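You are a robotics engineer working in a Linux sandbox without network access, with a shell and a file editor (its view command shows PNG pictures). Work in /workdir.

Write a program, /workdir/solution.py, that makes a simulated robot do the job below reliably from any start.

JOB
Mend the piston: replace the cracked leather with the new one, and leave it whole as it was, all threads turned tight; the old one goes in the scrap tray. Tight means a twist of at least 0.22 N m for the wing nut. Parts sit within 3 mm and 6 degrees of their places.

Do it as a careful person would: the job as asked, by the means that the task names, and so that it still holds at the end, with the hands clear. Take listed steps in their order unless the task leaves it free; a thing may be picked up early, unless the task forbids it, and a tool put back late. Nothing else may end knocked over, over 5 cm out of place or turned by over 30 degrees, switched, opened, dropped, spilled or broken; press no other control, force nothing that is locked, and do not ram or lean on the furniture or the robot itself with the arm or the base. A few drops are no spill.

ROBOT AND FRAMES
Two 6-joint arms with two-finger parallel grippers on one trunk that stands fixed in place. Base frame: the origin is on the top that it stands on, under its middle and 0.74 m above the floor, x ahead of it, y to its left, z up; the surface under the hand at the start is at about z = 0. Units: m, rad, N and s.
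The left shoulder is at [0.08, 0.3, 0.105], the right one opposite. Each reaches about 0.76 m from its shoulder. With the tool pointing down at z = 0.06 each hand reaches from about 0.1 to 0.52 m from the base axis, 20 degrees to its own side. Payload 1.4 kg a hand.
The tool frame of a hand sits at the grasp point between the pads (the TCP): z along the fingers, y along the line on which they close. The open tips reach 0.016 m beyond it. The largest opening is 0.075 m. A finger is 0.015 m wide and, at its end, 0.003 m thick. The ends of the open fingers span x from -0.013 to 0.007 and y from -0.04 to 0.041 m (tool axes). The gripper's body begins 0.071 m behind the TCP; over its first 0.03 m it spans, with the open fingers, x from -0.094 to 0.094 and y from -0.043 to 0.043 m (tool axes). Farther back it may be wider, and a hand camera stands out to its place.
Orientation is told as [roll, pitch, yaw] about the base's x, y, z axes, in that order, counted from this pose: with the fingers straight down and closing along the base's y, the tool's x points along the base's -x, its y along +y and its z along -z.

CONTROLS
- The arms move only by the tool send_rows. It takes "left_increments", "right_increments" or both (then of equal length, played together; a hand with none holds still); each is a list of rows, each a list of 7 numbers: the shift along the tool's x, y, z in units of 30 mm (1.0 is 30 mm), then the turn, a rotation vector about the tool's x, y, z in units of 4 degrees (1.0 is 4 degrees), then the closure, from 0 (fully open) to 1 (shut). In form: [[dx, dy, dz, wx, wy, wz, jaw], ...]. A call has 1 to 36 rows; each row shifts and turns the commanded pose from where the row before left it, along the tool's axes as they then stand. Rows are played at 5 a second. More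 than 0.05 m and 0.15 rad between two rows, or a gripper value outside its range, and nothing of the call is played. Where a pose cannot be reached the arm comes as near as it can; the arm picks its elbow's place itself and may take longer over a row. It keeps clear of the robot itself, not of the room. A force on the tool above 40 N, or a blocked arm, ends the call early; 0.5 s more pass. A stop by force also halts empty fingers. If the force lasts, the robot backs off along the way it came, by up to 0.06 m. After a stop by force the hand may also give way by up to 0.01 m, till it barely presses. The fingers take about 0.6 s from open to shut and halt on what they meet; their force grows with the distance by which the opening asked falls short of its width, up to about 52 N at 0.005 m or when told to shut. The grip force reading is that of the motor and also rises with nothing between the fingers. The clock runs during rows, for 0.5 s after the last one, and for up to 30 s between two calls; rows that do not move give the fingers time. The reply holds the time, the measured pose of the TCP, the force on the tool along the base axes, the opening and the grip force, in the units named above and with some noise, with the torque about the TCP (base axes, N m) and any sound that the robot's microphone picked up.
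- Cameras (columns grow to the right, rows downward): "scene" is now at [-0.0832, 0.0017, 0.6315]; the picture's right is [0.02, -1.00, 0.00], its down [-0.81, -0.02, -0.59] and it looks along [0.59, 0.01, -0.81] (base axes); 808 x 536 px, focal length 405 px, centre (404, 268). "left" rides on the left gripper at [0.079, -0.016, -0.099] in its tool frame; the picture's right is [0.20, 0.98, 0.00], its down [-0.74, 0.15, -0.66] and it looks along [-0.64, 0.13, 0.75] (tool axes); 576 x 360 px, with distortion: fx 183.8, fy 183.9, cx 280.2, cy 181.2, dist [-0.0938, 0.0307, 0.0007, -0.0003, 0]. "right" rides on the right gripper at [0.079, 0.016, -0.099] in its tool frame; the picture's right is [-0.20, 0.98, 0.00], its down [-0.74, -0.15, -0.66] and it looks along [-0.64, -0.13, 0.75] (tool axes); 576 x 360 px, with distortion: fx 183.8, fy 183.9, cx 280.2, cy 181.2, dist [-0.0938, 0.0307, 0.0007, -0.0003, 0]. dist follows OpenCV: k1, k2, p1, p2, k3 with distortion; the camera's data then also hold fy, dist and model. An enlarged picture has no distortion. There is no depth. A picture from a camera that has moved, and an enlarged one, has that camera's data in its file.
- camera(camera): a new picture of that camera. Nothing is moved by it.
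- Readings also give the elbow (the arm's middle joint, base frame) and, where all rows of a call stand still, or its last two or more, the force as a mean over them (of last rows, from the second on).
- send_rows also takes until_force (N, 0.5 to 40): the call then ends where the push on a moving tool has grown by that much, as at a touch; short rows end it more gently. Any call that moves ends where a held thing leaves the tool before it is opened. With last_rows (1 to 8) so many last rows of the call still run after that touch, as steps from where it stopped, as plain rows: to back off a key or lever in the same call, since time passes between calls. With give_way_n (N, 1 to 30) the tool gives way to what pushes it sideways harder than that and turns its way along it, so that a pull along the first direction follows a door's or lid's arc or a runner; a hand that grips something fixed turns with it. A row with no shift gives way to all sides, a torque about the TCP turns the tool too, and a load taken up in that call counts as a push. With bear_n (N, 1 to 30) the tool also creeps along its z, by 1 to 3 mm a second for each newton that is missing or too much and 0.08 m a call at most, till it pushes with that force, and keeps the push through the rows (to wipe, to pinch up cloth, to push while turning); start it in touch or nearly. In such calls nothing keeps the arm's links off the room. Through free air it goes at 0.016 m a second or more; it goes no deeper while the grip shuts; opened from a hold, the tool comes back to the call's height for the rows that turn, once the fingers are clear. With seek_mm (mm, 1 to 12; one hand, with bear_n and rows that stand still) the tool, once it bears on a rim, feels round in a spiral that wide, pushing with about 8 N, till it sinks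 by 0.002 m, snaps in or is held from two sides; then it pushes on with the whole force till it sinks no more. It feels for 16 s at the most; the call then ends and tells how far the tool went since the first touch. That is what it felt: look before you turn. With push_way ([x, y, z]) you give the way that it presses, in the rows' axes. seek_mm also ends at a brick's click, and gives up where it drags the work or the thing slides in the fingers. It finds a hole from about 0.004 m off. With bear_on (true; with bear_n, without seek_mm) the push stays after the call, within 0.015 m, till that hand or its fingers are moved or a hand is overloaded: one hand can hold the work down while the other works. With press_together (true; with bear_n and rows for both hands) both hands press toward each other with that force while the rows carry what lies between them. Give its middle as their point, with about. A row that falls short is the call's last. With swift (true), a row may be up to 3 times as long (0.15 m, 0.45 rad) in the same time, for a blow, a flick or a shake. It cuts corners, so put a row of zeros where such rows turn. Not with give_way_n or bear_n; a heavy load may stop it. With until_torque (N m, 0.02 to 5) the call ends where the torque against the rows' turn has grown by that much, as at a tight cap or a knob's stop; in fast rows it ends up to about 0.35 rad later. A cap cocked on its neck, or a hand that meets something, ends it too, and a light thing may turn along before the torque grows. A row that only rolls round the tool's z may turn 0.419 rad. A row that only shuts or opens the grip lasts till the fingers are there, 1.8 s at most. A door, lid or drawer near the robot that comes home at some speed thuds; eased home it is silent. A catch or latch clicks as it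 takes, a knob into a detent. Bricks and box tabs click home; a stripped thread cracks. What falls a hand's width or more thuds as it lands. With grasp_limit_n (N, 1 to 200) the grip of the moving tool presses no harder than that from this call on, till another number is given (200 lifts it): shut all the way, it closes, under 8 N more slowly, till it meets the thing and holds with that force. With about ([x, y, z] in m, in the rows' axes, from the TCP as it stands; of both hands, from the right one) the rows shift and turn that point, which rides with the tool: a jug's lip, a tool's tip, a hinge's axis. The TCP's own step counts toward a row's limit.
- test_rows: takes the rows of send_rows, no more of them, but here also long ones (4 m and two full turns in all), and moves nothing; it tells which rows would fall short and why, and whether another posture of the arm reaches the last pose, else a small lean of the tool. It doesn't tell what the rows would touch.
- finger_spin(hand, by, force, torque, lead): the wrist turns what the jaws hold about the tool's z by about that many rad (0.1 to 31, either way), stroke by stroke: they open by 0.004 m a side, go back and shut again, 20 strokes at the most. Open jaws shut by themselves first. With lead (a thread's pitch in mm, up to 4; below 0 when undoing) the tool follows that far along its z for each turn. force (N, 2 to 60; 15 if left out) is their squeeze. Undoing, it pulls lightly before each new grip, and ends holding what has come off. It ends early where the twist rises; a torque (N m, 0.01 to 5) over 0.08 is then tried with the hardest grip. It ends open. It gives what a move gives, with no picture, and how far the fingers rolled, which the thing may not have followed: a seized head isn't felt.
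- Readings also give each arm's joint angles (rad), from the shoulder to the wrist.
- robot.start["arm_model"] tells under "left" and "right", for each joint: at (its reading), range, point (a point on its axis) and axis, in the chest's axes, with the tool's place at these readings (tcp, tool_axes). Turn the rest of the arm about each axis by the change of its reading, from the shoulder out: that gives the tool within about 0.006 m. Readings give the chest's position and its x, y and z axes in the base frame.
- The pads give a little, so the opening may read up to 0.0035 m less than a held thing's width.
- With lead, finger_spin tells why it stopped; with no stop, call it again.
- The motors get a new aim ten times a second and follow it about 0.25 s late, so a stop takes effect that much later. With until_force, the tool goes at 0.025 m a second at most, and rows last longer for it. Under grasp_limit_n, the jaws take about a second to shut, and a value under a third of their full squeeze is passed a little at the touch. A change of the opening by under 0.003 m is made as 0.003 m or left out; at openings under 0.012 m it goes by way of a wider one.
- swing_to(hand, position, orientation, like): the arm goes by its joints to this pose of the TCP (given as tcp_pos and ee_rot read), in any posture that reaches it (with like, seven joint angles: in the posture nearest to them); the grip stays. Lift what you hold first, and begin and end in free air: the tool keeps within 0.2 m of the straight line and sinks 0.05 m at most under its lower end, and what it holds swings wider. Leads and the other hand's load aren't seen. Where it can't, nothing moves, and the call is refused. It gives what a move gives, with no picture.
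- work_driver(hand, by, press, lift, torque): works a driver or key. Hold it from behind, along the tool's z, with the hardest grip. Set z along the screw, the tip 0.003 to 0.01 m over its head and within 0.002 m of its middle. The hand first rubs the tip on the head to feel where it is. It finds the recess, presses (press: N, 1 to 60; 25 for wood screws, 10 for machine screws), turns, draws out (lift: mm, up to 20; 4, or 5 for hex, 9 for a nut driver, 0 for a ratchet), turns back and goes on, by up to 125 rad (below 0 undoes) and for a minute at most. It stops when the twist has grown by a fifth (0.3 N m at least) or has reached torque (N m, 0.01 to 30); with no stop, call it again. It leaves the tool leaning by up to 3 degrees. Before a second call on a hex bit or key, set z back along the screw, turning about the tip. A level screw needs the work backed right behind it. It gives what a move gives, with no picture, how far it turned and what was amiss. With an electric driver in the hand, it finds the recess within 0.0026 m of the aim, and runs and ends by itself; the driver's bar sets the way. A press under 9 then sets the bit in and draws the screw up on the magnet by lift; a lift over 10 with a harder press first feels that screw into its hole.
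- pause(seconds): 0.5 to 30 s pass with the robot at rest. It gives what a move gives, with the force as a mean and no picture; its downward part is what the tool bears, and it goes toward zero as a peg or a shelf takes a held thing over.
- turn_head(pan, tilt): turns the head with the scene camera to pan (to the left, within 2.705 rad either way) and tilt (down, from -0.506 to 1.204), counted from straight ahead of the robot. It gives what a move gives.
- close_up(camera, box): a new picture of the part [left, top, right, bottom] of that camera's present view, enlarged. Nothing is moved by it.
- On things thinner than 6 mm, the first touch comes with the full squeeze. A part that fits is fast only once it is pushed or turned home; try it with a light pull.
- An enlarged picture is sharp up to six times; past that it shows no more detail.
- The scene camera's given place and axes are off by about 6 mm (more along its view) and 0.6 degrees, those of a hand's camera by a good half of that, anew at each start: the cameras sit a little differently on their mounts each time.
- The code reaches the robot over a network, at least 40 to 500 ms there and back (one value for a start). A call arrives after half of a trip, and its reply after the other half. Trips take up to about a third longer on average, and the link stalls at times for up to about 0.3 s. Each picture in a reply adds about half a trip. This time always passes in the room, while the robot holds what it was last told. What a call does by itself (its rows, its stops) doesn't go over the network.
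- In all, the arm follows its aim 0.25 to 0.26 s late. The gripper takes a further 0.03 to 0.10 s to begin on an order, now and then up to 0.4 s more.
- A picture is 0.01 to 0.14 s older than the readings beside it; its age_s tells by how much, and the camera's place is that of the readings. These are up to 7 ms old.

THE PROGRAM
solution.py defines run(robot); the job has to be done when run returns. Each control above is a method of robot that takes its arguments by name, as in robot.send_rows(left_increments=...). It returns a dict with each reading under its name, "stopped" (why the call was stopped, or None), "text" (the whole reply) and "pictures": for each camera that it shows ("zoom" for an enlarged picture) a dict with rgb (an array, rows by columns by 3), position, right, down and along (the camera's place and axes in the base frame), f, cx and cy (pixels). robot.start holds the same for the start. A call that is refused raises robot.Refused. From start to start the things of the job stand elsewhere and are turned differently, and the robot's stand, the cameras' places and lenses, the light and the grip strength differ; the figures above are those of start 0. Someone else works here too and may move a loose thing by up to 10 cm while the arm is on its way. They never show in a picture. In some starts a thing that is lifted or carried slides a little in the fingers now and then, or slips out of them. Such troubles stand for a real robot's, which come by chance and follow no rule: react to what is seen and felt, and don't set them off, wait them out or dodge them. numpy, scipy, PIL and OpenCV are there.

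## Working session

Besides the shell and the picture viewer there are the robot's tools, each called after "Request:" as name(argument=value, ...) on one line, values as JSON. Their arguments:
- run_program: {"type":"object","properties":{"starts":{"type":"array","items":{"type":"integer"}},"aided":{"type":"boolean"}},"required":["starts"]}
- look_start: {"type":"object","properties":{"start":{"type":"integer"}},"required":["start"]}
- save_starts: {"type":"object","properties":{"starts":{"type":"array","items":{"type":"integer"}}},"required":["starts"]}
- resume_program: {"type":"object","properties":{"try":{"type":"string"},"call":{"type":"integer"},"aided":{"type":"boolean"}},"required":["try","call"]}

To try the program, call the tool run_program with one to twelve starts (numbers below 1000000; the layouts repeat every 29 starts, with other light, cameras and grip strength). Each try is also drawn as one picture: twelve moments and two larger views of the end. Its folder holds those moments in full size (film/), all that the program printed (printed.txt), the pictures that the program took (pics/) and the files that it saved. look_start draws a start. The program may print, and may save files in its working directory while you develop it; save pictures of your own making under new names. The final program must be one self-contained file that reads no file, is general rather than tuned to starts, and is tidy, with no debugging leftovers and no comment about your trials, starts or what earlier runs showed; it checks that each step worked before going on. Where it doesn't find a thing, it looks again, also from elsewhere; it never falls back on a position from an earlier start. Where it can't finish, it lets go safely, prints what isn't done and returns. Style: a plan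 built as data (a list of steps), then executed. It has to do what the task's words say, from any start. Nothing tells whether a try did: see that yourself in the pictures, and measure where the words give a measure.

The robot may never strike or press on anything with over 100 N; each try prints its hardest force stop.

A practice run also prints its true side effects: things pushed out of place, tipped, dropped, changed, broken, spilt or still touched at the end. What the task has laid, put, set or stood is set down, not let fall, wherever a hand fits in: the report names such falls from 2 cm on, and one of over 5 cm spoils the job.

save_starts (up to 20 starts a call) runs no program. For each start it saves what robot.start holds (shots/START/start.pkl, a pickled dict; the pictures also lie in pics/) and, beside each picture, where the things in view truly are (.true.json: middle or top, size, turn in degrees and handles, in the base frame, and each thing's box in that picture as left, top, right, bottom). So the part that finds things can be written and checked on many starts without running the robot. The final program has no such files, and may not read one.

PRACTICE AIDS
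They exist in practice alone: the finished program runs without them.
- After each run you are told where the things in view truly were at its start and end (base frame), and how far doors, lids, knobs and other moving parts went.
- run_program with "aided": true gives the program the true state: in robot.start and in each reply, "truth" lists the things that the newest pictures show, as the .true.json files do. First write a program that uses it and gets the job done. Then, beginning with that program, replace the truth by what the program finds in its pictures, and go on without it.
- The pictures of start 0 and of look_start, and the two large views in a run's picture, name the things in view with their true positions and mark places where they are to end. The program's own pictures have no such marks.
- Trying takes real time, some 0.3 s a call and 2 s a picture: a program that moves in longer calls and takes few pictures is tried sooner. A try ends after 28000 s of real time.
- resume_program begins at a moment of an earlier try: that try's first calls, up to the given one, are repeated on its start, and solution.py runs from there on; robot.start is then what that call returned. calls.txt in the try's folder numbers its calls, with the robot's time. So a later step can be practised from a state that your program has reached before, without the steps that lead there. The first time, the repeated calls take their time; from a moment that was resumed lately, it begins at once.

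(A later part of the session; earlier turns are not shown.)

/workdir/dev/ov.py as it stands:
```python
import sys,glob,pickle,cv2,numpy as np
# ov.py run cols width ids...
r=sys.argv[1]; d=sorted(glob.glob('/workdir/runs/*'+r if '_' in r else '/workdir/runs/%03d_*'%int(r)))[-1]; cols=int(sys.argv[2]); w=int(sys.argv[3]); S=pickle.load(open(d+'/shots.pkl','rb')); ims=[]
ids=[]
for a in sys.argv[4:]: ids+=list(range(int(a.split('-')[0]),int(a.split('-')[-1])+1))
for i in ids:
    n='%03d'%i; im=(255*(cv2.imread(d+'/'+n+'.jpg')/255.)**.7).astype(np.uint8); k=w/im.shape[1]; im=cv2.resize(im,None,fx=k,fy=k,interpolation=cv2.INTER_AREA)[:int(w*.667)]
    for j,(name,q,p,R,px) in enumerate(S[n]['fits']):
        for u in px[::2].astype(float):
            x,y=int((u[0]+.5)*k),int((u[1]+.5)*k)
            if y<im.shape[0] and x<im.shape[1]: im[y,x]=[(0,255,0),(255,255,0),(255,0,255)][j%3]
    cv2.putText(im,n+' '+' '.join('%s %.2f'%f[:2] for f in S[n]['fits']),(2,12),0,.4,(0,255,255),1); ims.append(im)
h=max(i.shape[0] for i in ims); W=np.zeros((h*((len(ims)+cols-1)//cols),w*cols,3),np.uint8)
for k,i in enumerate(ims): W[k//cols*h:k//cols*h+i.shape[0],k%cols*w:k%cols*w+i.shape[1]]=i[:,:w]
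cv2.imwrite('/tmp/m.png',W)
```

```bash
cd /workdir/dev; python3 ov.py 025_start36 6 266 63 64 67-71; cp /tmp/m.png /tmp/a.png;  python3 ov.py 025_start34 6 266 64 65 68 69 72 75-78;  cp /tmp/m.png /tmp/b.png; python3 ov.py 025_start38 6 266 62 63 73-75 78-90; python3 -c "
import cv2,numpy as np
cv2.imwrite('/tmp/m.png',np.vstack([cv2.imread('/tmp/%s.png'%k) for k in 'abm']))"; awk '/> pick_up right cracked/{p=1} p' ../runs/025_start38/log.txt | grep -v "mv " | grep -v "> go" | cut -c1-110 | head -36
```

```text
  > pick_up right cracked leather . t=515/599
   > find cracked leather t=515/599
      see 078 old 0.59 at [ 270.6 -377.8   17.5] d [-1.  -1.2 -1.6] ax [0.7 0.4]
      see 079 old 0.53 at [404.3 360.4  -3.6] d [-5.   3.6 -7.6] ax [-0.6  0.4]
   < find P[ 272 -379   15]
     see 080 old 0.61 at [ 278.3 -384.5   23.8] d [ 6.4  5.1 -8.8] ax [ 0.6 -0.4]
     see 081 old 0.52 at [ 277.8 -384.9   23.4] d [-0.5  0.4  0.4] ax [0.6 0.1]
     see 082 old 0.49 at [ 277.  -384.8   22.8] d [-0.8 -0.1  0.6] ax [-0.  -0.1]
     see 083 old 0.48 at [ 277.1 -385.    23.2] d [ 0.1  0.2 -0.4] ax [0.2 0.1]
     see 084 old 0.49 at [ 277.  -385.2   23.3] d [-0.1  0.2 -0.2] ax [-0.   0.1]
     shut gap 53.2 0.8
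     see 085 old 0.17 at [ 285.7 -382.6   58.3] d [-7.1  3.7 -2. ] ax [-0.4 -2. ]
 !!! While trying to put the cracked leather in the scrap tray: the cracked leather is not seen in the hand.
 > recover t=537/622
 > scrap t=539/622
    see 086 tray 0.58 at [368.1 -88.2   8.1] d [ 1.  13.7 22.3] ax [-1.   1.5]
    see 087 tray 0.70 at [367.5 -88.7   8.2] d [-0.6  0.5  0.1] ax [-0.6  0.8]
  > set_down right [367.5 -88.7  12.2] 0.3402 0.064 t=546/629
     see 088 old 0.08 at [366.  -87.1  33.3] d [ 2.8  2.4 -6.9] ax [ 0.2 -0.2]
 !!! While trying to put the cracked leather in the scrap tray: the cracked leather is not where it was expect
 > recover t=560/638
 > scrap t=560/638
  > pick_up right cracked leather . t=560/638
   > find cracked leather t=560/638
      see 091 old 0.55 at [402.1 358.7  -0.6] d [ -9.4   6.9 -13.4] ax [-0.8  0.7]
   < find P[390 350  15]
  > pick_up right cracked leather . t=563/645
  > pick_up left cracked leather . t=563/645
     see 092 old 0.46 at [386.8 346.6  14.2] d [-3.2  3.3  1. ] ax [ 0.6 -0.2]
     see 093 old 0.49 at [381.2 345.   27.2] d [ -5.4   1.7 -13. ] ax [-0.1  0.3]
     see 094 old 0.49 at [381.8 345.2  27.4] d [ 0.6 -0.2 -0.2] ax [ 0.1 -0.2]
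     see 095 old 0.48 at [381.5 344.   26.9] d [-0.3  1.2  0.4] ax [-0.1 -0.1]
     shut gap 53.5 0.0
     see 096 old 0.15 at [384.  344.8  42.7] d [-1.8 -1.8 18.5] ax [ 1.7 -1.2]
 !!! While trying to put the cracked leather in the scrap tray: the cracked leather is not seen in the hand.
 > recover t=584/659
```

View /tmp/m.png

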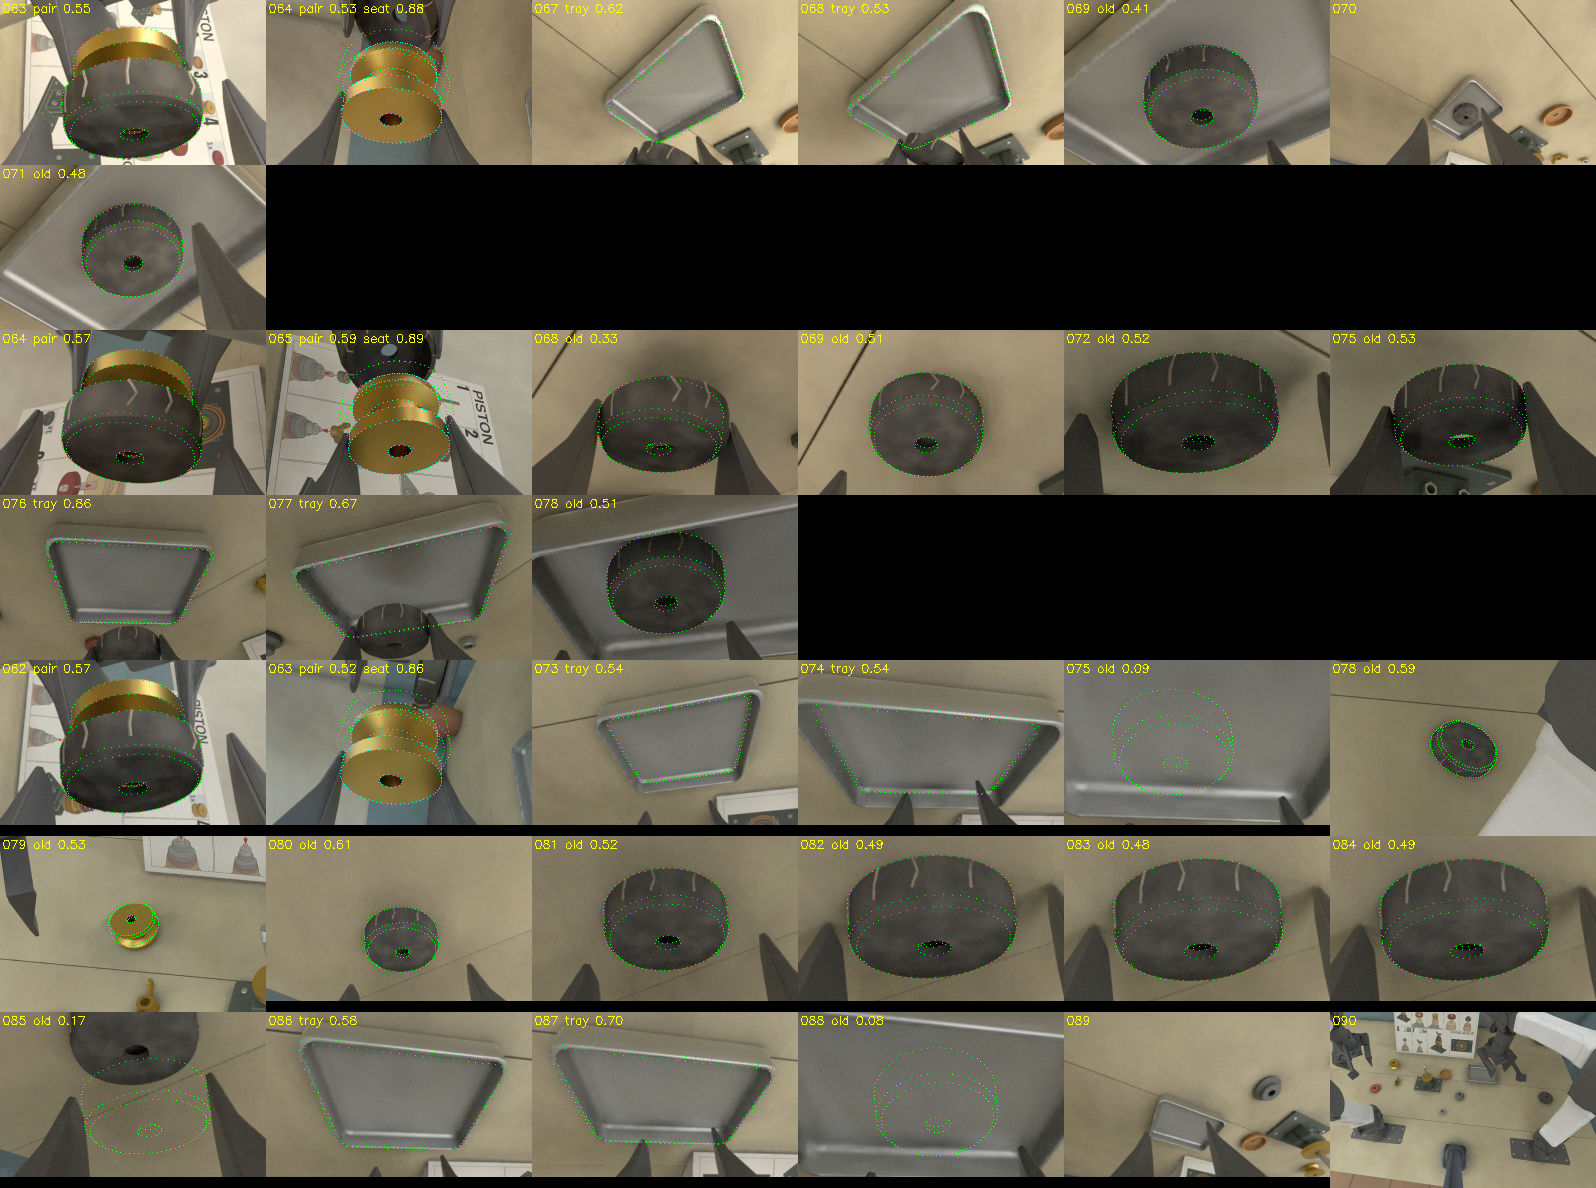

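```bash
cd /workdir/runs; for r in 01[0-9]_start0 020_start0; do echo "== $r"; cat $r/log.txt $r/printed.txt 2>/dev/null | grep -i -E "gap|grip" | cut -c1-170 | head -8; done | head -90; ls ../dev
```

```text
== 010_start0
roll 0 t 9.5 p [289.5 157.8 160.3] err [ 0.37  0.94 -0.18] [0.01 0.   0.29] F [-2.   1.4 -2.1] T [-0.03 -0.02  0.03] gap 74.9 0.0 
settled False t 19.2 p [289.4 157.2 160.1] err [ 0.27  0.34 -0.38] [0.04 0.05 0.06] F [ 0.3 -0.1 -1. ] T [-0.02 -0.01 -0.01] gap 74.9 0.1 
roll 90 t 23.4 p [288.9 157.4 159.1] err [-0.27  0.56 -1.38] [ 0.02 -0.2  -0.1 ] F [ 1.4 -1.4  0.9] T [-0.01 -0.02 -0.03] gap 74.9 0.2 
settled False t 33.0 p [289.9 157.3 160.4] err [ 0.73  0.46 -0.08] [ 0.06 -0.15  0.01] F [-0.3 -1.2  0.3] T [-0.03 -0.02 -0.04] gap 74.9 0.1 
roll -90 t 39.3 p [256.6  78.5 160.1] err [-32.57 -78.34  -0.38] [  -8.18    1.44 -159.74] F [-1.4  1.1 -1.7] T [0.02 0.   0.  ] gap 74.9 0.1 
settled False t 49.0 p [256.1  78.2 160.7] err [-33.07 -78.64   0.22] [  -8.68    1.3  -159.73] F [-0.1  0.3 -0.1] T [-0.02 -0.02 -0.05] gap 74.9 0.0 
== 011_start0
roll 0 t 9.5 p [289.1 158.6 160.6] err [-0.28  0.96 -0.27] [ 0.34  0.05 -0.12] F [-2.3  1.4 -2.3] T [-0.02 -0.03  0.03] gap 74.9 0.0 
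roll 90 t 14.6 p [289.8 158.4 160.3] err [ 0.38  0.78 -0.57] [-0.08 -0.41  0.02] F [ 1.7 -1.2 -0.3] T [ 0.    0.01 -0.01] gap 74.9 0.0 
roll -90 t 23.4 p [287.3 159.5 159.1] err [-2.12  1.88 -1.77] [ 0.04 -0.01 -0.18] F [ 0.9  0.  -0.2] T [0.02 0.   0.  ] gap 74.9 0.0 
ready t 28.6 p [293.7 156.1 156.3] err [ 0.67 -0.33 -0.84] [-0.18 -0.08  0.06] F [-0.1  0.3 -0.5] T [-0.03 -0.05 -0.02] gap 74.9 0.1 
grip t 30.4 p [292.3 156.5 156.6]  F [ 0.2  0.1 -0.3] T [0.01 0.12 0.07] gap 22.8 52.0 
  break t 32.1 p [292.7 156.8 156.5] err [-0.31  0.29 -0.72] [-0.21  0.32 -1.2 ] F [1.8 0.8 0.9] T [-0.01  0.22 -0.17] gap 22.8 52.2 
  break t 33.7 p [292.6 156.9 156.6] err [-0.39  0.3  -0.71] [-0.19  0.38 -1.02] F [-3.   1.   0.5] T [-0.01 -0.2  -0.17] gap 22.8 52.1 
  break t 35.3 p [292.8 156.7 156.6] err [-0.16  0.02 -0.79] [-0.1   0.29 -0.56] F [-1.2 -1.7  0.2] T [ 0.05  0.04 -0.11] gap 22.8 51.3 
== 012_start0
roll 0 t 9.5 p [289.1 158.8 160.6] err [ 0.07  1.42 -0.41] [0.34 0.1  0.05] F [-2.2  1.3 -2.2] T [-0.01 -0.03  0.03] gap 74.9 0.0 
roll 90 t 14.6 p [289. 158. 160.] err [-0.06  0.64 -1.01] [ 0.04 -0.16 -0.1 ] F [ 1.7 -1.2 -0.2] T [ 0.    0.01 -0.01] gap 74.9 0.0 
roll -90 t 23.3 p [287.  158.6 159.2] err [-2.06  1.24 -1.81] [ 0.07 -0.12 -0.01] F [ 1.4 -0.7  0.4] T [0.04 0.   0.  ] gap 74.9 0.0 
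ready t 26.0 p [292.2 158.6 156.3] err [-0.93  2.17 -0.75] [ 0.24  0.08 -0.18] F [-1.7  0.3 -1.6] T [-0.04 -0.03 -0.03] gap 74.9 0.0 
grip t 27.8 p [292.3 158.9 156.4]  F [-1.2  0.1  0.3] T [ 0.01 -0.11 -0.02] gap 22.8 52.1 
turned t 32.7 p [289.9 155.  156.9] err [ 1.98  0.97 -1.02] [ 0.05 -0.77 -0.27] F [ 2.1 -1.3  2.6] T [ 0.11  0.06 -0.1 ] gap 22.8 52.3 
pull 0.5 t 33.9 p [288.8 155.3 157.4]  F [-2.1  0.5 -6.2] T [-0.17 -0.15 -0.01] gap 22.8 52.0 
ready t 43.5 p [293.3 154.7 154.5] err [ 0.33 -0.23 -1.71] [0.02 0.01 0.18] F [ 1.3 -0.6  0.4] T [-0.02 -0.04  0.02] gap 74.9 0.0 
== 013_start0
grip t 557.0 p [287.3 157.3 100.4]  F [ 2.2 -0.9  0.6] T [ 0.06  0.02 -0.02] gap 46.8 26.4 
lift t 559.5 p [286.7 157.4 101.3]  F [ 1.1  0.  -4.2] T [-0.01 -0.01  0.01] gap 46.8 26.3 
lift t 562.6 p [286.8 157.8 109.6]  F [-1.1  1.  -3.2] T [ 0.01 -0.09  0.02] gap 46.8 26.3 
lift t 566.7 p [286.7 157.6 126.6]  F [ 0.3  0.8 -3.8] T [ 0.01 -0.04  0.  ] gap 46.8 25.9 
== 014_start0
== 015_start0
present t 568.5 p [316.7  29.2 183.3] err [ 0.67 -1.12 -6.91] [0.78 1.99 0.09] F [-1.   0.8 -0.3] T [0.07 0.05 0.01] gap 46.8 26.3 
b near t 575.7 p [317.2 -66.1 178.5]  F [-1.2 -1.8  0.2] T [ 0.01 -0.05  0.05] gap 74.9 0.0 
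b at t 580.7 p [300.8 -13.3 199.8] err [ 0.36 -0.46 -1.32] [-0.26  0.18 -0.2 ] F [-2.4 -1.2  0.1] T [-0.08  0.04  0.01] gap 74.9 0.1 
b grip t 584.8 p [301.6 -12.5 199.4]  F [-0.9 -1.5  0.4] T [0.01 0.01 0.01] gap 49.9 19.3 
pull t 587.1 p [300.7 -15.3 199.5]  F [1.  1.1 0.5] T [-0.02  0.   -0.04] gap 47.5 13.8 
   a t 587.1 p [315.6  28.6 183.3]  F [-0.9 -0.3 -0.5] T [0.05 0.05 0.04] gap 46.8 26.6 
pull t 589.0 p [299.6 -18.1 200.3]  F [0.7 1.1 0.4] T [ 0.    0.03 -0.03] gap 47.0 14.5 
   a t 589.0 p [315.   28.7 183.1]  F [-0.7  0.  -2.7] T [0.08 0.03 0.01] gap 47.0 27.0 
== 016_start0
present t 568.4 p [317.4  28.6 199. ] err [ 1.37 -1.72  8.79] [-1.22 -1.05 -0.13] F [-1.   0.8 -0.4] T [0.07 0.05 0.01] gap 46.8 26.3 
b near t 575.0 p [317.6 -66.1 197.7]  F [-2.7 -1.4  1.3] T [-0.01  0.    0.03] gap 74.9 0.0 
b at t 579.8 p [301.  -10.6 218.1] err [ 0.77  0.16 -1.41] [ 0.03 -0.03 -0.37] F [-0.9 -0.5  0.6] T [-0.05  0.   -0.01] gap 74.9 0.2 
b grip t 582.0 p [301.4 -10.3 217.6]  F [-1.8 -2.   0.2] T [-0.01 -0.02 -0.01] gap 55.7 26.3 
pull t 584.0 p [301.2 -15.2 217.8]  F [2.  2.3 0.5] T [ 0.    0.03 -0.03] gap 51.1 1.7 stopped in row 4 (right hand): the held thing left the tool; the commanded pose is 
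   a t 584.0 p [316.4  28.3 198.6]  F [ 0.5  0.  -0.9] T [ 0.01 -0.01  0.06] gap 46.8 26.7 stopped in row 4 (right hand): the held thing left the tool; the commanded pose
pull t 586.4 p [300.8 -22.7 215.6]  F [ 0.6  0.4 -0.3] T [ 0.03 -0.01 -0.01] gap 51.4 0.6 
   a t 586.4 p [316.4  28.6 195.9]  F [-0.4 -0.2 -1.6] T [-0.01  0.02  0.  ] gap 46.8 26.0 
== 017_start0
sync t 633.2 p [286.8 153.1 198.5] err [-3.2  3.1 -1.5] [ 0.18  0.57 -0.34] F [-0.6  1.4 -1.8] T [-0.01  0.03 -0.03] gap 74.9 0.0 
== 018_start0
sync t 633.2 p [285.  153.3 211.5] err [-2.46  1.64 -1.23] [-0.08  0.27 -0.34] F [-1.1  1.2 -2.7] T [ 0.   -0.03 -0.04] gap 74.9 0.0 
grip 0.056 t 647.8 p [371.   97.5  16.1]  F [-0.3  0.6  1.4] T [-0.02 -0.06  0.01] gap 55.9 0.2 
grip 0.052 t 651.6 p [371.1  97.4  16.1]  F [-0.4 -0.3  1.8] T [-0.01 -0.08 -0.04] gap 51.1 1.2 
grip 0.048 t 655.4 p [371.2  97.3  16.1]  F [-0.7 -0.9  1.7] T [-0.03 -0.07 -0.02] gap 46.3 1.3 
grip 0.044 t 658.9 p [371.2  97.3  16.1]  F [-0.6  0.6  2.1] T [-0.02  0.    0.  ] gap 42.7 2.1 
grip 0.036 t 662.9 p [371.2  97.3  16.1]  F [-0.3 -0.6  2.7] T [ 0.   -0.02 -0.01] gap 35.8 4.3 
grip 0.075 t 666.6 p [380.1  89.   17.5]  F [ 2.5 -2.1  1.8] T [ 0.04 -0.01  0.02] gap 74.4 0.0 
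wall t 678.8 p [387.9  75.2  19. ]  F [-0.5  0.3  3.5] T [-0.01  0.11 -0.02] gap 3.6 31.3 
== 019_start0
sync t 633.2 p [285.  153.3 211.5] err [-2.46  1.64 -1.23] [-0.08  0.27 -0.34] F [-1.1  1.2 -2.7] T [ 0.   -0.03 -0.04] gap 74.9 0.0 
grip t 649.2 p [384.9  80.   18.5]  F [-0.4 -0.7  1.1] T [ 0.06  0.08 -0.07] gap 3.6 44.7 
hover t 657.2 p [268.9 139.4 196.2] err [ 0.38 -0.07 -0.14] [0.16 0.03 0.16] F [ 1.3 -1.   0.6] T [-0.02 -0.01 -0.01] gap 3.6 44.2 
near t 660.1 p [275.  137.7 168.8] err [-0.17  0.17 -2.39] [ 0.61  0.28 -0.2 ] F [-0.1 -0.2  2.2] T [ 0.    0.02 -0.03] gap 3.6 43.4 
near t 661.9 p [275.6 137.6 169.9] err [-0.84  0.83 -0.4 ] [-0.09  0.38  0.07] F [ 0.4  1.2 -1.3] T [-0.01  0.02 -0.01] gap 3.6 43.7 
seek t 681.0 p [274.6 141.4 162.9]  F [-2.9 -0.2  5.9] T [ 0.1  -0.14  0.03] gap 3.6 44.2  the left tool went since the first touch: [-0.0052, 0.0046, -0.0029]
seek t 694.0 p [274.4 139.   98.5]  F [ 1.9 -1.1  2.7] T [ 0.06 -0.05 -0.03] gap 3.6 43.7  the left tool went since the first touch: [0.001, -0.0011, -0.065]
down t 696.4 p [275.4 137.9  80.9] err [-0.28  0.24  1.2 ] [-0.14 -0.37 -0.3 ] F [-0.7  0.3  6.3] T [ 0.03 -0.02  0.03] gap 3.6 43.7 
== 020_start0
sync t 755.8 p [288.  151.7 212. ] err [ 0.54  0.04 -0.73] [ 0.24  0.67 -0.43] F [ 1.7 -1.   1.2] T [ 0.01  0.   -0.02] gap 74.6 0.1 
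grip t 774.4 p [377.7 385.6  35.8]  F [-0.9  0.   2.3] T [ 0.05  0.05 -0.02] gap 19.9 30.0 
sync t 784.4 p [326.2 301.3 107.3] err [-0.76  1.3  -5.43] [0.38 0.58 0.14] F [-1.6  1.2 -2. ] T [-0.01 -0.08  0.03] gap 74.9 0.1 
grip t 802.0 p [282.1 475.5  14.2]  F [-3.2 -2.9  8.1] T [-0.01 -0.04  0.03] gap 0.0 39.7 
down t 853.2 p [303.3 176.7 108.1] err [0.25 2.95 0.04] [ 0.29 -0.01  0.26] F [2.3 0.7 1.2] T [ 0.    0.06 -0.02] gap 0.0 40.3 
down t 856.2 p [311.2 177.5  90.8] err [3.82 5.78 9.28] [ 1.14 -1.56  0.81] F [-2.   2.5  9.6] T [-0.07  0.03 -0.02] gap 0.0 39.9 
sync t 862.3 p [288.2 154.9 211.3] err [ 0.74  3.24 -1.43] [ 0.39 -0.39  0.23] F [-1.5  1.4 -2. ] T [ 0.04 -0.09 -0.03] gap 74.6 0.2 
grip t 880.4 p [378.  385.4  25.6]  F [0.1 0.6 4.8] T [-0.11 -0.03 -0.03] gap 26.9 35.6 
arm0.py
b.sh
bak
c1_base.py
c2_vision.py
c3_parts.py
c4_arm.py
c5_bench.py
c6_job.py
dbg.py
dbg2.py
e1.py
e10.py
e11.py
e12.py
e13.py
e14.py
e15.py
e2.py
e3.py
e4.py
e5.py
e6.py
e7.py
e8.py
e9.py
ecommon.py
ed.py
fake.py
g1.py
g10.py
g2.py
g3.py
g4.py
g5.py
g6.py
g7.py
g8.py
g9.py
kin.py
last.sh
mont.py
off.py
old_c3.txt
old_c4.txt
ov.py
resume.py
t_scan.py
vis0.py
```

```bash
cd /workdir/runs; awk '/see 098/{p=1} p' 025_start31/log.txt | grep -v "mv " | grep -v "> go" | cut -c1-110 | head -14; awk '/> fit new leather/{p=1} p' 025_start34/log.txt | grep -v "> go" | cut -c1-130 | head -150
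```

```text
     see 098 old 0.60 at [ 358.  -340.7   40.4] d [ 1.5  0.7 -0.9] ax [-0.2 -0.5]
    see 099 tray 0.52 at [387.7 -90.6 -18.9] d [  2.  -14.3 -26.9] ax [ 0.3 -1.4]
    see 100 tray 0.40 at [387.1 -92.9 -15.1] d [-2.3  0.2  3.8] ax [ 0.  -1.2]
 !!! While trying to put the cracked leather in the scrap tray: the scrap tray is not where it was expected.
 > recover t=597/704
 > scrap t=599/706
  > find scrap tray t=599/706
     see 102 tray 0.42 at [ 271.1 -229.1   19.3] d [ 2.3  6.2 15.2] ax [  2.1 -12. ]
     see 103 tray 0.49 at [377.5 -93.2   7.2] d [-5.9  3.5  7.5] ax [-0.8 -1. ]
     see 104 tray 0.49 at [377.1 -93.6   7.9] d [ 7.   5.1 10.7] ax [-0.5 -1.2]
     see 106 tray 0.66 at [ 371.8 -104.7    1.3] d [0.7 0.8 2.7] ax [-0.4 -0. ]
     see 107 tray 0.35 at [ 358.1 -105.1   -1.7] d [-13.1 -10.4 -11.7] ax [1.6 0.3]
     see 108 tray 0.27 at [ 363.1 -106.9   -9.4] d [-5.1  4.6  8.3] ax [ 0.5 -0.5]
  < find P[ 372 -105    0]
 > fit new leather t=642/734
  > pick_up right new leather . t=642/734
      mv r 35 P[234  91  67] err [-4.  -4.2 -3.8] 1.8 F [-1.   0.2  0.8] Tz -0.03 gap 24.0 sl 0.04
     see 080 new 0.85 at [251.9  69.9   1.6] d [-6.4 -7.6  1.5] ax [ 2.1 -0.2]
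      mv r 4 P[229  83  37] err [-5.6 -2.1 -1.2] 1.6 F [-0.7 -0.2  0.6] Tz -0.01 gap 24.0 sl 1.05
     see 081 new 0.68 at [254.1  68.9   1.7] d [ 2.2 -1.   0.2] ax [-0.  0.]
     mv r 4 P[231  82  21] err [-4.9 -4.1 -0.9] 1.4 F [-1.  -0.3  2.9] Tz -0.01 gap 24.0 sl 1.08
     see 082 new 0.64 at [254.9  68.7   1.4] d [ 0.8 -0.2 -0.3] ax [0.  0.1]
     mv r 2 P[232  82  21] err [-5.6 -3.9 -0.7] 1.4 F [-1.2 -1.8  3.4] Tz -0.03 gap 24.0 sl 1.08
     see 083 new 0.66 at [254.7  69.    1.5] d [-0.2  0.3  0.1] ax [0. 0.]
     mv r 2 P[232  82  21] err [-4.9 -3.3  0. ] 1.0 F [-1.1 -1.3  1. ] Tz -0.01 gap 24.0 sl 1.08
     see 084 new 0.64 at [255.   69.1   1.6] d [0.3 0.1 0.1] ax [-0.1 -0.1]
     shut gap 3.5 52.8
     mv r 7 P[230  80  57] err [-4.8 -6.6 -6.6] 1.9 F [ 0.   0.3 -0.8] Tz 0.01 gap 3.4 sl 1.09
     see 085 new 0.46 at [246.9  60.5  31.1] d [-3.5  1.2  0.9] ax [-1.2  0.2]
  > align 0.8246 t=666/758
      mv r 15 P[271 -40 203] err [-1.1  1.8 -2.7] 1.2 F [0.4 1.4 1. ] Tz -0.05 gap 3.4 sl 0.51
     see 086 new 0.71 at [291.  -51.7 180. ] d [ 0.2 -0.2 -1.1] ax [-0.4 -0.3]
     see 086 rod1 0.88 at [289.8 -54.5 152.1] d [-1.6 -1.1 -1.8] ax [ 1.  -0.1]
     FOOT [  0.1   2.8 179.9]
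     mv r 5 P[269 -41 177] err [-1.  -1.6 -3. ] 1.9 F [1.5 1.3 1.9] Tz 0.01 gap 3.4 sl 0.53
     see 087 new 0.69 at [286.9 -56.6 153.3] d [-1.4  1.1  0.2] ax [ 0.1 -0.6]
     see 087 rod1 0.97 at [290.8 -54.3 151.8] d [ 1.1  0.2 -0.2] ax [-0.1 -0. ]
     FOOT [ -4.   -2.3 153.3]
     mv r 1 P[271 -40 176] err [-2.6 -1.5 -1.6] 1.6 F [1.  2.5 0.2] Tz 0.00 gap 3.4 sl 0.61
     see 088 new 0.66 at [289.4 -55.7 153.6] d [ 0.9 -0.8 -0.5] ax [-0.2 -0.2]
     see 088 rod1 0.95 at [290.  -53.5 152. ] d [-0.9  0.8  0.2] ax [-0.1  0. ]
     FOOT [ -0.6  -2.2 153.5]
     mv r 1 P[269 -39 176] err [-1.  -2.3 -2.5] 1.5 F [ 0.2 -0.1  0.9] Tz 0.00 gap 3.4 sl 0.61
     see 089 new 0.65 at [289.1 -55.7 153.4] d [ 0.4  0.1 -0.1] ax [ 0.  -0.3]
     see 089 rod1 0.95 at [289.7 -53.2 151.9] d [-0.3  0.3 -0.1] ax [-0.1 -0. ]
     FOOT [ -0.7  -2.5 153.4]
     mv r 1 P[269 -39 176] err [-1.2 -2.  -2.3] 1.5 F [0.4 1.  0.7] Tz 0.04 gap 3.4 sl 0.61
     see 090 new 0.64 at [289.  -55.2 153.3] d [ 0.5 -0.3 -0.3] ax [-0.1 -0.2]
     see 090 rod1 0.96 at [289.7 -53.4 151.9] d [ 0.  -0.2  0. ] ax [-0.1 -0. ]
     FOOT [ -0.8  -1.8 153.4]
     mv r 1 P[268 -40 176] err [-0.9 -1.7 -2.6] 1.5 F [1.  0.3 1. ] Tz 0.04 gap 3.4 sl 0.60
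     see 091 new 0.66 at [288.1 -55.4 153.4] d [-0.6  0.4  0.1] ax [ 0.1 -0.4]
     see 091 rod1 0.96 at [289.5 -53.5 152. ] d [-0.2 -0.1  0.1] ax [-0.1 -0. ]
     FOOT [ -1.5  -1.8 153.3]
    mv r 6 P[268 -39 163] err [-1.1 -0.7  0.3] 1.0 F [1.7 0.9 0.9] Tz 0.06 gap 3.4 sl 0.60
    see 092 new 0.62 at [288.3 -54.  142.5] d [ 0.6 -0.  -0.7] ax [-0.2 -0.4]
    see 092 rod1 0.92 at [289.4 -53.4 151.9] d [-0.2  0.1 -0.1] ax [-0.1 -0.1]
    FOOT [ -0.8  -0.7 142.6]
    mv r 6 P[267 -39 137] err [ 0.2 -0.5 -0.3] 0.7 F [1.7 0.7 0.9] Tz 0.04 gap 3.4 sl 0.66
    see 093 new 0.62 at [287.9 -53.8 115.8] d [-0.1  0.3  0.1] ax [ 0.2 -0.4]
    see 093 rod1 0.87 at [289.9 -53.6 152.4] d [ 0.5 -0.2  0.6] ax [ 0.1 -0.1]
    FOOT [ -0.6  -0.4 115.3]
    mv r 6 P[266 -40 110] err [ 0.2 -0.3  0.2] 0.6 F [1.3 1.2 1.3] Tz 0.00 gap 3.4 sl 0.77
    see 094 new 0.62 at [286.6 -54.2  90.7] d [-1.3  0.5  0.3] ax [-0.1 -0.6]
    see 094 rod1 0.71 at [290.5 -53.4 151.7] d [ 0.7  0.2 -0.7] ax [-0.2 -0. ]
    FOOT [-2.  -1.1 90.9]
    mv r 6 P[267 -38  82] err [-1.1 -1.3  3.4] 0.4 F [1.1 0.2 4.4] Tz 0.02 gap 3.4 sl 0.88
    see 095 new 0.61 at [287.8 -53.5  65.9] d [ 1.6 -0.4 -0.2] ax [-0.2  0.2]
    see 095 rod1 0.54 at [290.3 -53.5 152.4] d [-0.3 -0.1  0.7] ax [-0.3  0. ]
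    FOOT [-0.1 -0.4 65.5]
    mv r 1 P[266 -40  86] err [ 0.  -0.1  0.3] 0.0 F [ 0.1 -0.8 -0.5] Tz 0.02 gap 3.4 sl 0.95
    mv r 14 P[264 -42 192] err [-1.7 -1.9 -2.9] 2.0 F [-1.5 -0.9 -0.7] Tz -0.04 gap 24.4 sl 0.54
     mv r 5 P[289 -56 193] err [-4.3 -2.  -1.6] 1.6 F [-2.1 -1.1 -1.6] Tz -0.05 gap 24.4 sl 0.27
    see 096 rod2 0.78 at [289.  -55.  152.5] d [-1.2 -1.5  0.1] ax [-0.6  0.2]
    see 097 rod2 0.77 at [289.7 -54.5 153.6] d [0.6 0.5 1.2] ax [0.9 0.7]
    see 097 new 0.72 at [287.1 -55.3  67.3] d [ 0.2  0.1 -0.3] ax [-0.3 -0.2]
 > fit valve seat t=701/805
  > pick_up right valve seat . t=701/805
      mv r 32 P[ 393 -503   84] err [-4.9 -3.   1.4] 1.6 F [-0.4  0.7  0.9] Tz -0.02 gap 72.1 sl 0.06
     see 098 seat 0.87 at [ 394.7 -503.3    0.8] d [-0.1 -0.1 -0.7] ax [ 0.1 -0.1]
      mv r 4 P[ 393 -502   52] err [-5.  -5.4  7. ] 1.7 F [-0.1  0.   0.6] Tz 0.02 gap 72.1 sl 0.64
     see 099 seat 0.89 at [ 395.8 -503.     1.4] d [0.8 0.7 0.7] ax [-0. -0.]
     mv r 6 P[ 394 -502   33] err [-5.7 -2.9  1.5] 1.4 F [0.1 0.4 0.5] Tz 0.00 gap 72.1 sl 0.76
     see 100 seat 0.82 at [ 396.1 -502.4    1.2] d [-0.   0.7 -0.3] ax [ 0. -0.]
     mv r 2 P[ 394 -501   33] err [-5.6 -2.1  1.3] 1.5 F [0.1 0.4 0. ] Tz 0.01 gap 72.1 sl 0.84
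     see 101 seat 0.83 at [ 396.2 -502.1    1.3] d [-0.1  0.3  0.1] ax [0. 0.]
     mv r 2 P[ 394 -501   33] err [-5.6 -1.9  0.7] 1.5 F [-0.4  0.4  0.6] Tz 0.02 gap 72.1 sl 0.84
     see 102 seat 0.82 at [ 396.1 -502.1    1.3] d [-0.   0.   0.1] ax [0. 0.]
     shut gap 47.2 53.3
     mv r 7 P[ 389 -502   68] err [-2.3 -3.3  4.2] 1.1 F [-0.3 -0.1 -3.3] Tz 0.01 gap 47.2 sl 0.71
     see 103 seat 0.90 at [ 392.  -508.7   40.6] d [ 0.3 -3.5  0.1] ax [0.1 0. ]
  > align 0.8256 t=726/827
      mv r 26 P[289 -57 214] err [-0.3 -1.  -1.6] 1.2 F [-0.9 -0.3 -2.8] Tz 0.03 gap 47.3 sl 0.14
     see 104 seat 0.96 at [291.3 -53.7 180.3] d [ 0.   0.7 -0.1] ax [0.1 0.1]
     see 104 rod2 0.85 at [288.9 -53.3 154.2] d [-2.5 -0.1  1.9] ax [0.1 0.2]
     FOOT [  1.4  -0.8 178.2]
     mv r 5 P[286 -58 190] err [-2.2  0.1 -1.9] 1.1 F [ 1.8  2.1 -0.1] Tz 0.00 gap 47.3 sl 0.15
     see 105 seat 0.96 at [286.6 -53.2 156.1] d [ 0.1  0.1 -0.1] ax [0.  0.1]
     see 105 rod2 0.82 at [289.1 -53.4 154.3] d [ 0.2 -0.1  0.1] ax [-0.1 -0. ]
     FOOT [ -2.6   0.2 153.8]
     mv r 1 P[286 -59 190] err [-1.9 -0.9 -1.3] 1.0 F [ 1.5  0.4 -1.5] Tz 0.02 gap 47.3 sl 0.25
     see 106 seat 0.96 at [287.1 -54.7 156.9] d [-0.1 -0.1 -0.1] ax [ 0.  -0.1]
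     see 106 rod2 0.83 at [290.1 -54.4 154.2] d [ 1.  -1.  -0.1] ax [-0.1 -0. ]
     FOOT [ -3.1  -0.3 154.6]
     mv r 1 P[287 -59 190] err [-2.  -1.3 -1.2] 0.9 F [ 1.3  0.5 -1.2] Tz -0.01 gap 47.3 sl 0.25
     see 107 seat 0.93 at [288.  -56.  157.1] d [0.  0.  0.1] ax [-0.1  0.1]
     see 107 rod2 0.84 at [290.4 -54.6 154. ] d [ 0.3 -0.1 -0.2] ax [-0. -0.]
     FOOT [ -2.5  -1.4 155. ]
     mv r 1 P[287 -60 190] err [-3.1 -0.5 -0.7] 0.9 F [-0.3  0.7 -2. ] Tz -0.05 gap 47.3 sl 0.25
     see 108 seat 0.95 at [287.3 -55.1 157. ] d [ 0.2 -0.  -0.3] ax [0.1 0. ]
     see 108 rod2 0.83 at [290.1 -54.2 153.8] d [-0.3  0.4 -0.2] ax [-0.  -0.1]
     FOOT [ -2.9  -0.9 155.1]
     mv r 1 P[287 -59 190] err [-1.6 -1.  -1. ] 0.7 F [ 0.7  1.2 -0.7] Tz -0.02 gap 47.3 sl 0.25
     see 109 seat 0.93 at [288.4 -55.2 157.1] d [0.1 0.1 0.3] ax [ 0.  -0.1]
     see 109 rod2 0.82 at [290.1 -54.6 154. ] d [ 0.  -0.4  0.2] ax [-0.1 -0. ]
     FOOT [ -1.8  -0.7 155. ]
    mv r 7 P[286 -60 177] err [-3.  -2.   8.7] 0.3 F [0.4 0.3 3.9] Tz 0.00 gap 47.3 sl 0.25
  > feel P[286 -60 177] 0.0015 t=746/854
     mv r 22 P[286 -60 177] err [-3.7 -1.   8.6] 0.5 F [1.3 0.3 3.6] Tz 0.02 gap 47.3 sl 0.30
  > feel P[286 -60 177] 0.003 t=751/860
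     mv r 22 P[286 -60 177] err [-3.  -0.7  8.6] 0.7 F [0.6 0.  2.4] Tz 0.00 gap 47.3 sl 0.30
  > feel P[286 -60 177] 0.0045 t=756/866
     mv r 22 P[286 -60 177] err [-0.8  0.6 -2.3] 0.8 F [2.2 1.6 0.5] Tz 0.02 gap 47.3 sl 0.30
    see 110 seat 0.94 at [289.1 -54.5 142.7] d [-0.  -0.4 -0. ] ax [-0.6  0.2]
    see 110 rod2 0.80 at [289.3 -53.7 154.1] d [-0.8  0.9  0.1] ax [-0.2 -0.1]
    FOOT [  0.1  -0.7 140.6]
    mv r 5 P[285 -59 150] err [-0.2 -0.3  0.5] 0.4 F [ 1.8  1.7 -0.3] Tz 0.05 gap 47.2 sl 0.33
    see 111 seat 0.89 at [288.1 -53.9 118.2] d [ 0.5  0.2 -0.1] ax [-0.8  0.1]
    see 111 rod2 0.73 at [289.4 -53.3 154.1] d [ 0.1  0.4 -0. ] ax [0.1 0. ]
    FOOT [ -0.1  -0.2 116.1]
    mv r 6 P[284 -59 125] err [ 0.4  0.2 -0.2] 0.1 F [ 1.7  2.1 -0.3] Tz -0.02 gap 47.2 sl 0.42
    see 112 seat 0.93 at [287.8 -53.4  92.9] d [0.2 0.4 0.1] ax [-0.3 -0. ]
    see 112 rod2 0.79 at [289.6 -52.9 154.1] d [0.2 0.5 0.1] ax [-0.  -0.1]
    FOOT [ 0.   0.  90.7]
    mv r 5 P[284 -59 100] err [0.6 0.3 2.7] 0.3 F [ 0.9 -0.3  2.7] Tz 0.02 gap 47.2 sl 0.51
    see 113 seat 0.68 at [288.2 -53.3  70.9] d [ 0.3 -0.3  0. ] ax [-0.4  0.1]
    see 113 rod2 0.70 at [289.7 -53.5 154.1] d [ 0.1 -0.6 -0. ] ax [-0.2 -0.3]
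    FOOT [ 0.6  0.4 68.8]
    mv r 1 P[285 -59 103] err [-0.1  0.   0.3] 0.1 F [ 0.3  0.9 -2.4] Tz 0.03 gap 47.2 sl 0.58
    mv r 12 P[286 -59 193] err [-3.  -3.2 -3.3] 1.7 F [-2.5 -0.6 -1.7] Tz -0.05 gap 72.2 sl 0.27
     mv r 3 P[289 -56 195] err [-2.9 -1.8 -5.7] 2.3 F [1.3 1.4 0.5] Tz 0.01 gap 72.2 sl 0.19
    see 114 rod3 0.84 at [289.2 -54.8 154.4] d [-0.6 -1.3  0.3] ax [0.  0.2]
    see 115 rod3 0.84 at [289.2 -54.7 154.4] d [0.1 0.1 0. ] ax [0.1 0.1]
    see 115 seat 0.80 at [287.3 -55.1  71.2] d [ 0.3  0.3 -0.3] ax [-0.3 -0.3]
 > fit valve disc t=779/898
  > pick_up right valve disc . t=779/898
      mv r 30 P[ 312 -436   62] err [-7.8 -4.2  2.1] 1.8 F [-0.7  0.5  0.8] Tz -0.04 gap 68.2 sl 0.10
     see 116 disc 0.77 at [ 313.7 -436.5    0.1] d [ 0.4  0.8 -0.5] ax [-0.  -0.2]
      mv r 4 P[ 312 -435   30] err [-5.4 -4.1  4.7] 1.5 F [0.4 0.3 1.2] Tz 0.04 gap 68.2 sl 0.77
     see 117 disc 0.72 at [ 314.7 -437.     0.3] d [1.1 0.  0.3] ax [ 1.4 -0.3]
     mv r 4 P[ 313 -436   16] err [-7.5 -2.5  2.2] 1.5 F [-0.2  0.9  1.1] Tz 0.02 gap 68.2 sl 0.83
     see 118 disc 0.58 at [ 314.  -437.1    0.9] d [-0.6 -0.4  0.6] ax [-0.1 -0.3]
     mv r 2 P[ 312 -436   17] err [-6.8 -2.6  0.8] 1.6 F [1.2 0.5 0.8] Tz -0.02 gap 68.2 sl 0.83
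     see 119 disc 0.68 at [ 314.  -437.5    0.4] d [ 0.2 -0.4 -0.5] ax [-1.5  0.7]
     mv r 2 P[ 312 -436   16] err [-4.7 -2.8  2.8] 1.0 F [ 2.  -0.2  0.5] Tz -0.03 gap 68.2 sl 0.81
     see 120 disc 0.67 at [ 314.4 -436.9    0.3] d [ 0.1  0.7 -0.1] ax [-0.1  0. ]
     shut gap 41.3 30.8
     mv r 7 P[ 307 -439   54] err [-5.1 -2.   4.2] 1.2 F [ 0.3  0.6 -1.4] Tz 0.01 gap 41.3 sl 0.82
     see 121 disc 0.59 at [ 310.3 -446.7   36.5] d [ 4.7 -6.2 -2.8] ax [-0.1 -1.1]
  > align 0.8261 t=802/918
      mv r 26 P[283 -61 206] err [-0.7 -2.4 -3.2] 2.0 F [-0.5 -1.8 -1.5] Tz -0.01 gap 41.3 sl 0.18
     see 122 disc 0.87 at [288.6 -56.5 180.7] d [-0.1  0.7 -0.3] ax [-0.2 -0.1]
     see 122 rod3 0.84 at [288.2 -54.  154.2] d [-1.1  0.6 -0.3] ax [-0.4 -0.2]
     FOOT [ -0.2  -2.7 178.6]
```

```bash
cd /workdir/runs; awk '/see 122 disc/{p=1} p' 025_start34/log.txt | grep -v "> go" | grep -v "see ... rod"| cut -c1-130 | head -64; head -c 600 025_start34/calls.txt; cd ../dev;  python3 ov.py 025_start34 4 400 121-123 127-129 135 136
```

```text
     see 122 disc 0.87 at [288.6 -56.5 180.7] d [-0.1  0.7 -0.3] ax [-0.2 -0.1]
     FOOT [ -0.2  -2.7 178.6]
     mv r 5 P[281 -61 180] err [-1.6 -4.2 -4.1] 1.7 F [1.4 1.6 1.3] Tz 0.01 gap 41.3 sl 0.18
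     see 123 disc 0.80 at [286.2 -58.5 153.8] d [-0.3  0.2 -0.1] ax [0.5 0.7]
     FOOT [ -2.9  -4.3 151.8]
     mv r 2 P[282 -61 180] err [-2.4 -3.7 -4.2] 1.7 F [0.1 2.7 1.2] Tz -0.01 gap 41.3 sl 0.30
     see 124 disc 0.82 at [286.6 -57.9 154.1] d [0.1 0.1 0.6] ax [ 0.1 -0.1]
     FOOT [ -3.2  -2.9 151.9]
     mv r 2 P[283 -62 179] err [-3.1 -3.4 -4.8] 1.8 F [1.7 1.2 1.1] Tz -0.03 gap 41.3 sl 0.30
     see 125 disc 0.81 at [286.6 -58.6 152.9] d [-0.   0.  -0.2] ax [0.1 0.4]
     FOOT [ -3.   -3.9 150.9]
     mv r 2 P[283 -62 179] err [-2.4 -3.8 -4.7] 1.9 F [-0.7  0.1 -1. ] Tz 0.00 gap 41.3 sl 0.31
     see 126 disc 0.83 at [287.5 -58.8 153. ] d [ 0.2 -0.4  0. ] ax [-0.2 -0.4]
     FOOT [ -2.4  -3.8 150.8]
     mv r 2 P[283 -62 180] err [-0.2 -1.9 -0.7] 0.9 F [ 0.5 -1.  -1.8] Tz 0.00 gap 41.3 sl 0.31
     see 127 disc 0.84 at [290.  -56.8 157.5] d [ 0.3 -0.   0.2] ax [ 0. -0.]
     FOOT [  1.   -2.8 155.3]
    mv r 7 P[281 -62 166] err [-1.9 -5.1  5.2] 0.6 F [ 1.2 -0.1  5.9] Tz 0.03 gap 41.1 sl 0.31
  > feel P[281 -62 166] 0.0015 t=823/947
     mv r 22 P[281 -62 166] err [-1.7 -5.   5. ] 0.6 F [ 1.3 -0.8  5.2] Tz 0.04 gap 41.1 sl 0.35
  > feel P[281 -62 166] 0.003 t=828/954
     mv r 22 P[281 -62 166] err [-1.6 -4.8  5. ] 0.5 F [1.1 1.  4.5] Tz 0.04 gap 41.1 sl 0.36
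  > feel P[281 -62 166] 0.0045 t=834/959
     mv r 22 P[281 -62 166] err [-1.5 -4.1  5.1] 0.6 F [1.  0.4 3.8] Tz 0.03 gap 41.1 sl 0.36
    see 128 disc 0.80 at [286.8 -58.6 150.3] d [-0.5  0.  -0. ] ax [-0.8  0.1]
    FOOT [ -1.9  -4.7 148.6]
 !!! While trying to fit the valve disc: the valve disc did not go onto the rod.
 > recover t=839/966
    mv r 4 P[280 -65 196] err [-2.1 -3.3 -4.7] 1.7 F [-1.6 -1.2 -2.3] Tz 0.03 gap 41.1 sl 0.24
 > fit valve disc t=842/968
  > align 0.8281 t=842/968
      mv r 3 P[283 -61 205] err [-2.3 -2.5 -3.1] 1.5 F [-1.  -1.6 -1.7] Tz 0.03 gap 41.1 sl 0.22
     see 129 disc 0.78 at [287.2 -56.  179.9] d [ 0.5  0.1 -0.4] ax [-0.5 -0.1]
     FOOT [ -2.1  -1.8 177.8]
     mv r 5 P[282 -61 180] err [-2.9 -3.4 -3.7] 2.1 F [2.7 2.1 1.2] Tz 0.03 gap 41.1 sl 0.19
     see 130 disc 0.72 at [285.5 -58.  153.8] d [-0.1  0.1 -0.3] ax [-0.1  0. ]
     FOOT [ -3.6  -3.9 151.6]
     mv r 2 P[282 -61 180] err [-3.3 -4.1 -4.8] 1.8 F [0.8 1.2 0.2] Tz -0.01 gap 41.1 sl 0.26
     see 131 disc 0.79 at [285.4 -58.8 153.2] d [-0.5 -0.1  0.2] ax [0.3 0.1]
     FOOT [ -4.   -4.1 151.1]
     mv r 2 P[283 -61 180] err [-2.2 -3.1 -3.4] 1.5 F [1.4 2.  2.2] Tz 0.02 gap 41.1 sl 0.27
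     see 132 disc 0.84 at [287.3 -58.  155. ] d [-0.1 -0.1  0.6] ax [0.4 0.3]
     FOOT [ -2.6  -3.  152.7]
     mv r 1 P[283 -62 179] err [-3.3 -2.6 -4.7] 1.7 F [0.1 2.5 0.9] Tz 0.02 gap 41.1 sl 0.30
     see 133 disc 0.83 at [286.1 -57.7 152.9] d [-0.2  0.2 -0.4] ax [ 0.  -0.1]
     FOOT [ -3.6  -2.5 150.8]
     mv r 2 P[284 -62 180] err [-1.7 -2.3 -3.1] 1.4 F [ 0.6  0.  -1.4] Tz 0.00 gap 41.1 sl 0.29
     see 134 disc 0.80 at [288.2 -57.3 154.7] d [ 0.4  0.1 -0. ] ax [-0.3 -0.2]
     FOOT [ -1.8  -2.1 152.2]
    mv r 5 P[283 -62 167] err [-3.3 -2.4  4.7] 0.3 F [1. 1. 6.] Tz 0.03 gap 41.1 sl 0.29
  > feel P[283 -62 167] 0.0015 t=857/991
     mv r 22 P[283 -62 167] err [-3.5 -2.1  4.6] 0.3 F [0.2 0.7 4. ] Tz 0.02 gap 41.1 sl 0.33
  > feel P[283 -62 167] 0.003 t=863/996
     mv r 22 P[283 -62 167] err [-3.3 -1.9  4.6] 0.5 F [0.8 0.7 5.2] Tz 0.02 gap 41.1 sl 0.33
  > feel P[283 -62 167] 0.0045 t=868/1002
     mv r 22 P[283 -62 167] err [-3.2 -1.7  4.6] 0.7 F [1.1 0.4 6. ] Tz 0.04 gap 41.1 sl 0.33
    see 135 disc 0.80 at [286.5 -57.  150.3] d [-0.1 -0.1  0.4] ax [-0.5  0.3]
    FOOT [ -2.5  -2.7 148.5]
 !!! While trying to fit the valve disc: the valve disc did not go onto the rod.
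 > recover t=874/1009
    mv r 4 P[281 -64 196] err [-2.7 -3.9 -4.5] 1.9 F [-0.9 -0.8 -2. ] Tz -0.03 gap 41.1 sl 0.22
 > fit valve disc t=876/1011
  > align 0.8258 t=876/1011
      mv r 3 P[283 -61 205] err [-3.2 -3.  -3.7] 1.8 F [-0.7 -0.8 -1.6] Tz 0.02 gap 41.1 sl 0.20
1 9.3 s close_up
2 12.7 s close_up
3 13.7 s close_up
4 14.6 s close_up
5 18.4 s send_rows
6 18.6 s close_up
7 22.2 s send_rows
8 22.4 s close_up
9 23.0 s close_up
10 37.5 s close_up
11 38.1 s close_up
12 38.7 s close_up
13 39.5 s close_up
14 40.9 s close_up
15 41.5 s close_up
16 42.1 s close_up
17 43.5 s send_rows
18 49.2 s send_rows
19 49.5 s close_up
20 53.5 s send_rows
21 54.7 s send_rows
22 54.9 s close_up
23 59.2 s send_rows
24 59.5 s close_up
25 66.7 s send_rows
26 67.0 s close_up
27 69.2 s send_rows
28 69.5 s close_up
29 74.9 s send_rows
30 77.9 s send_rows
31 80.3 s send_rows
32 81.9 s
```

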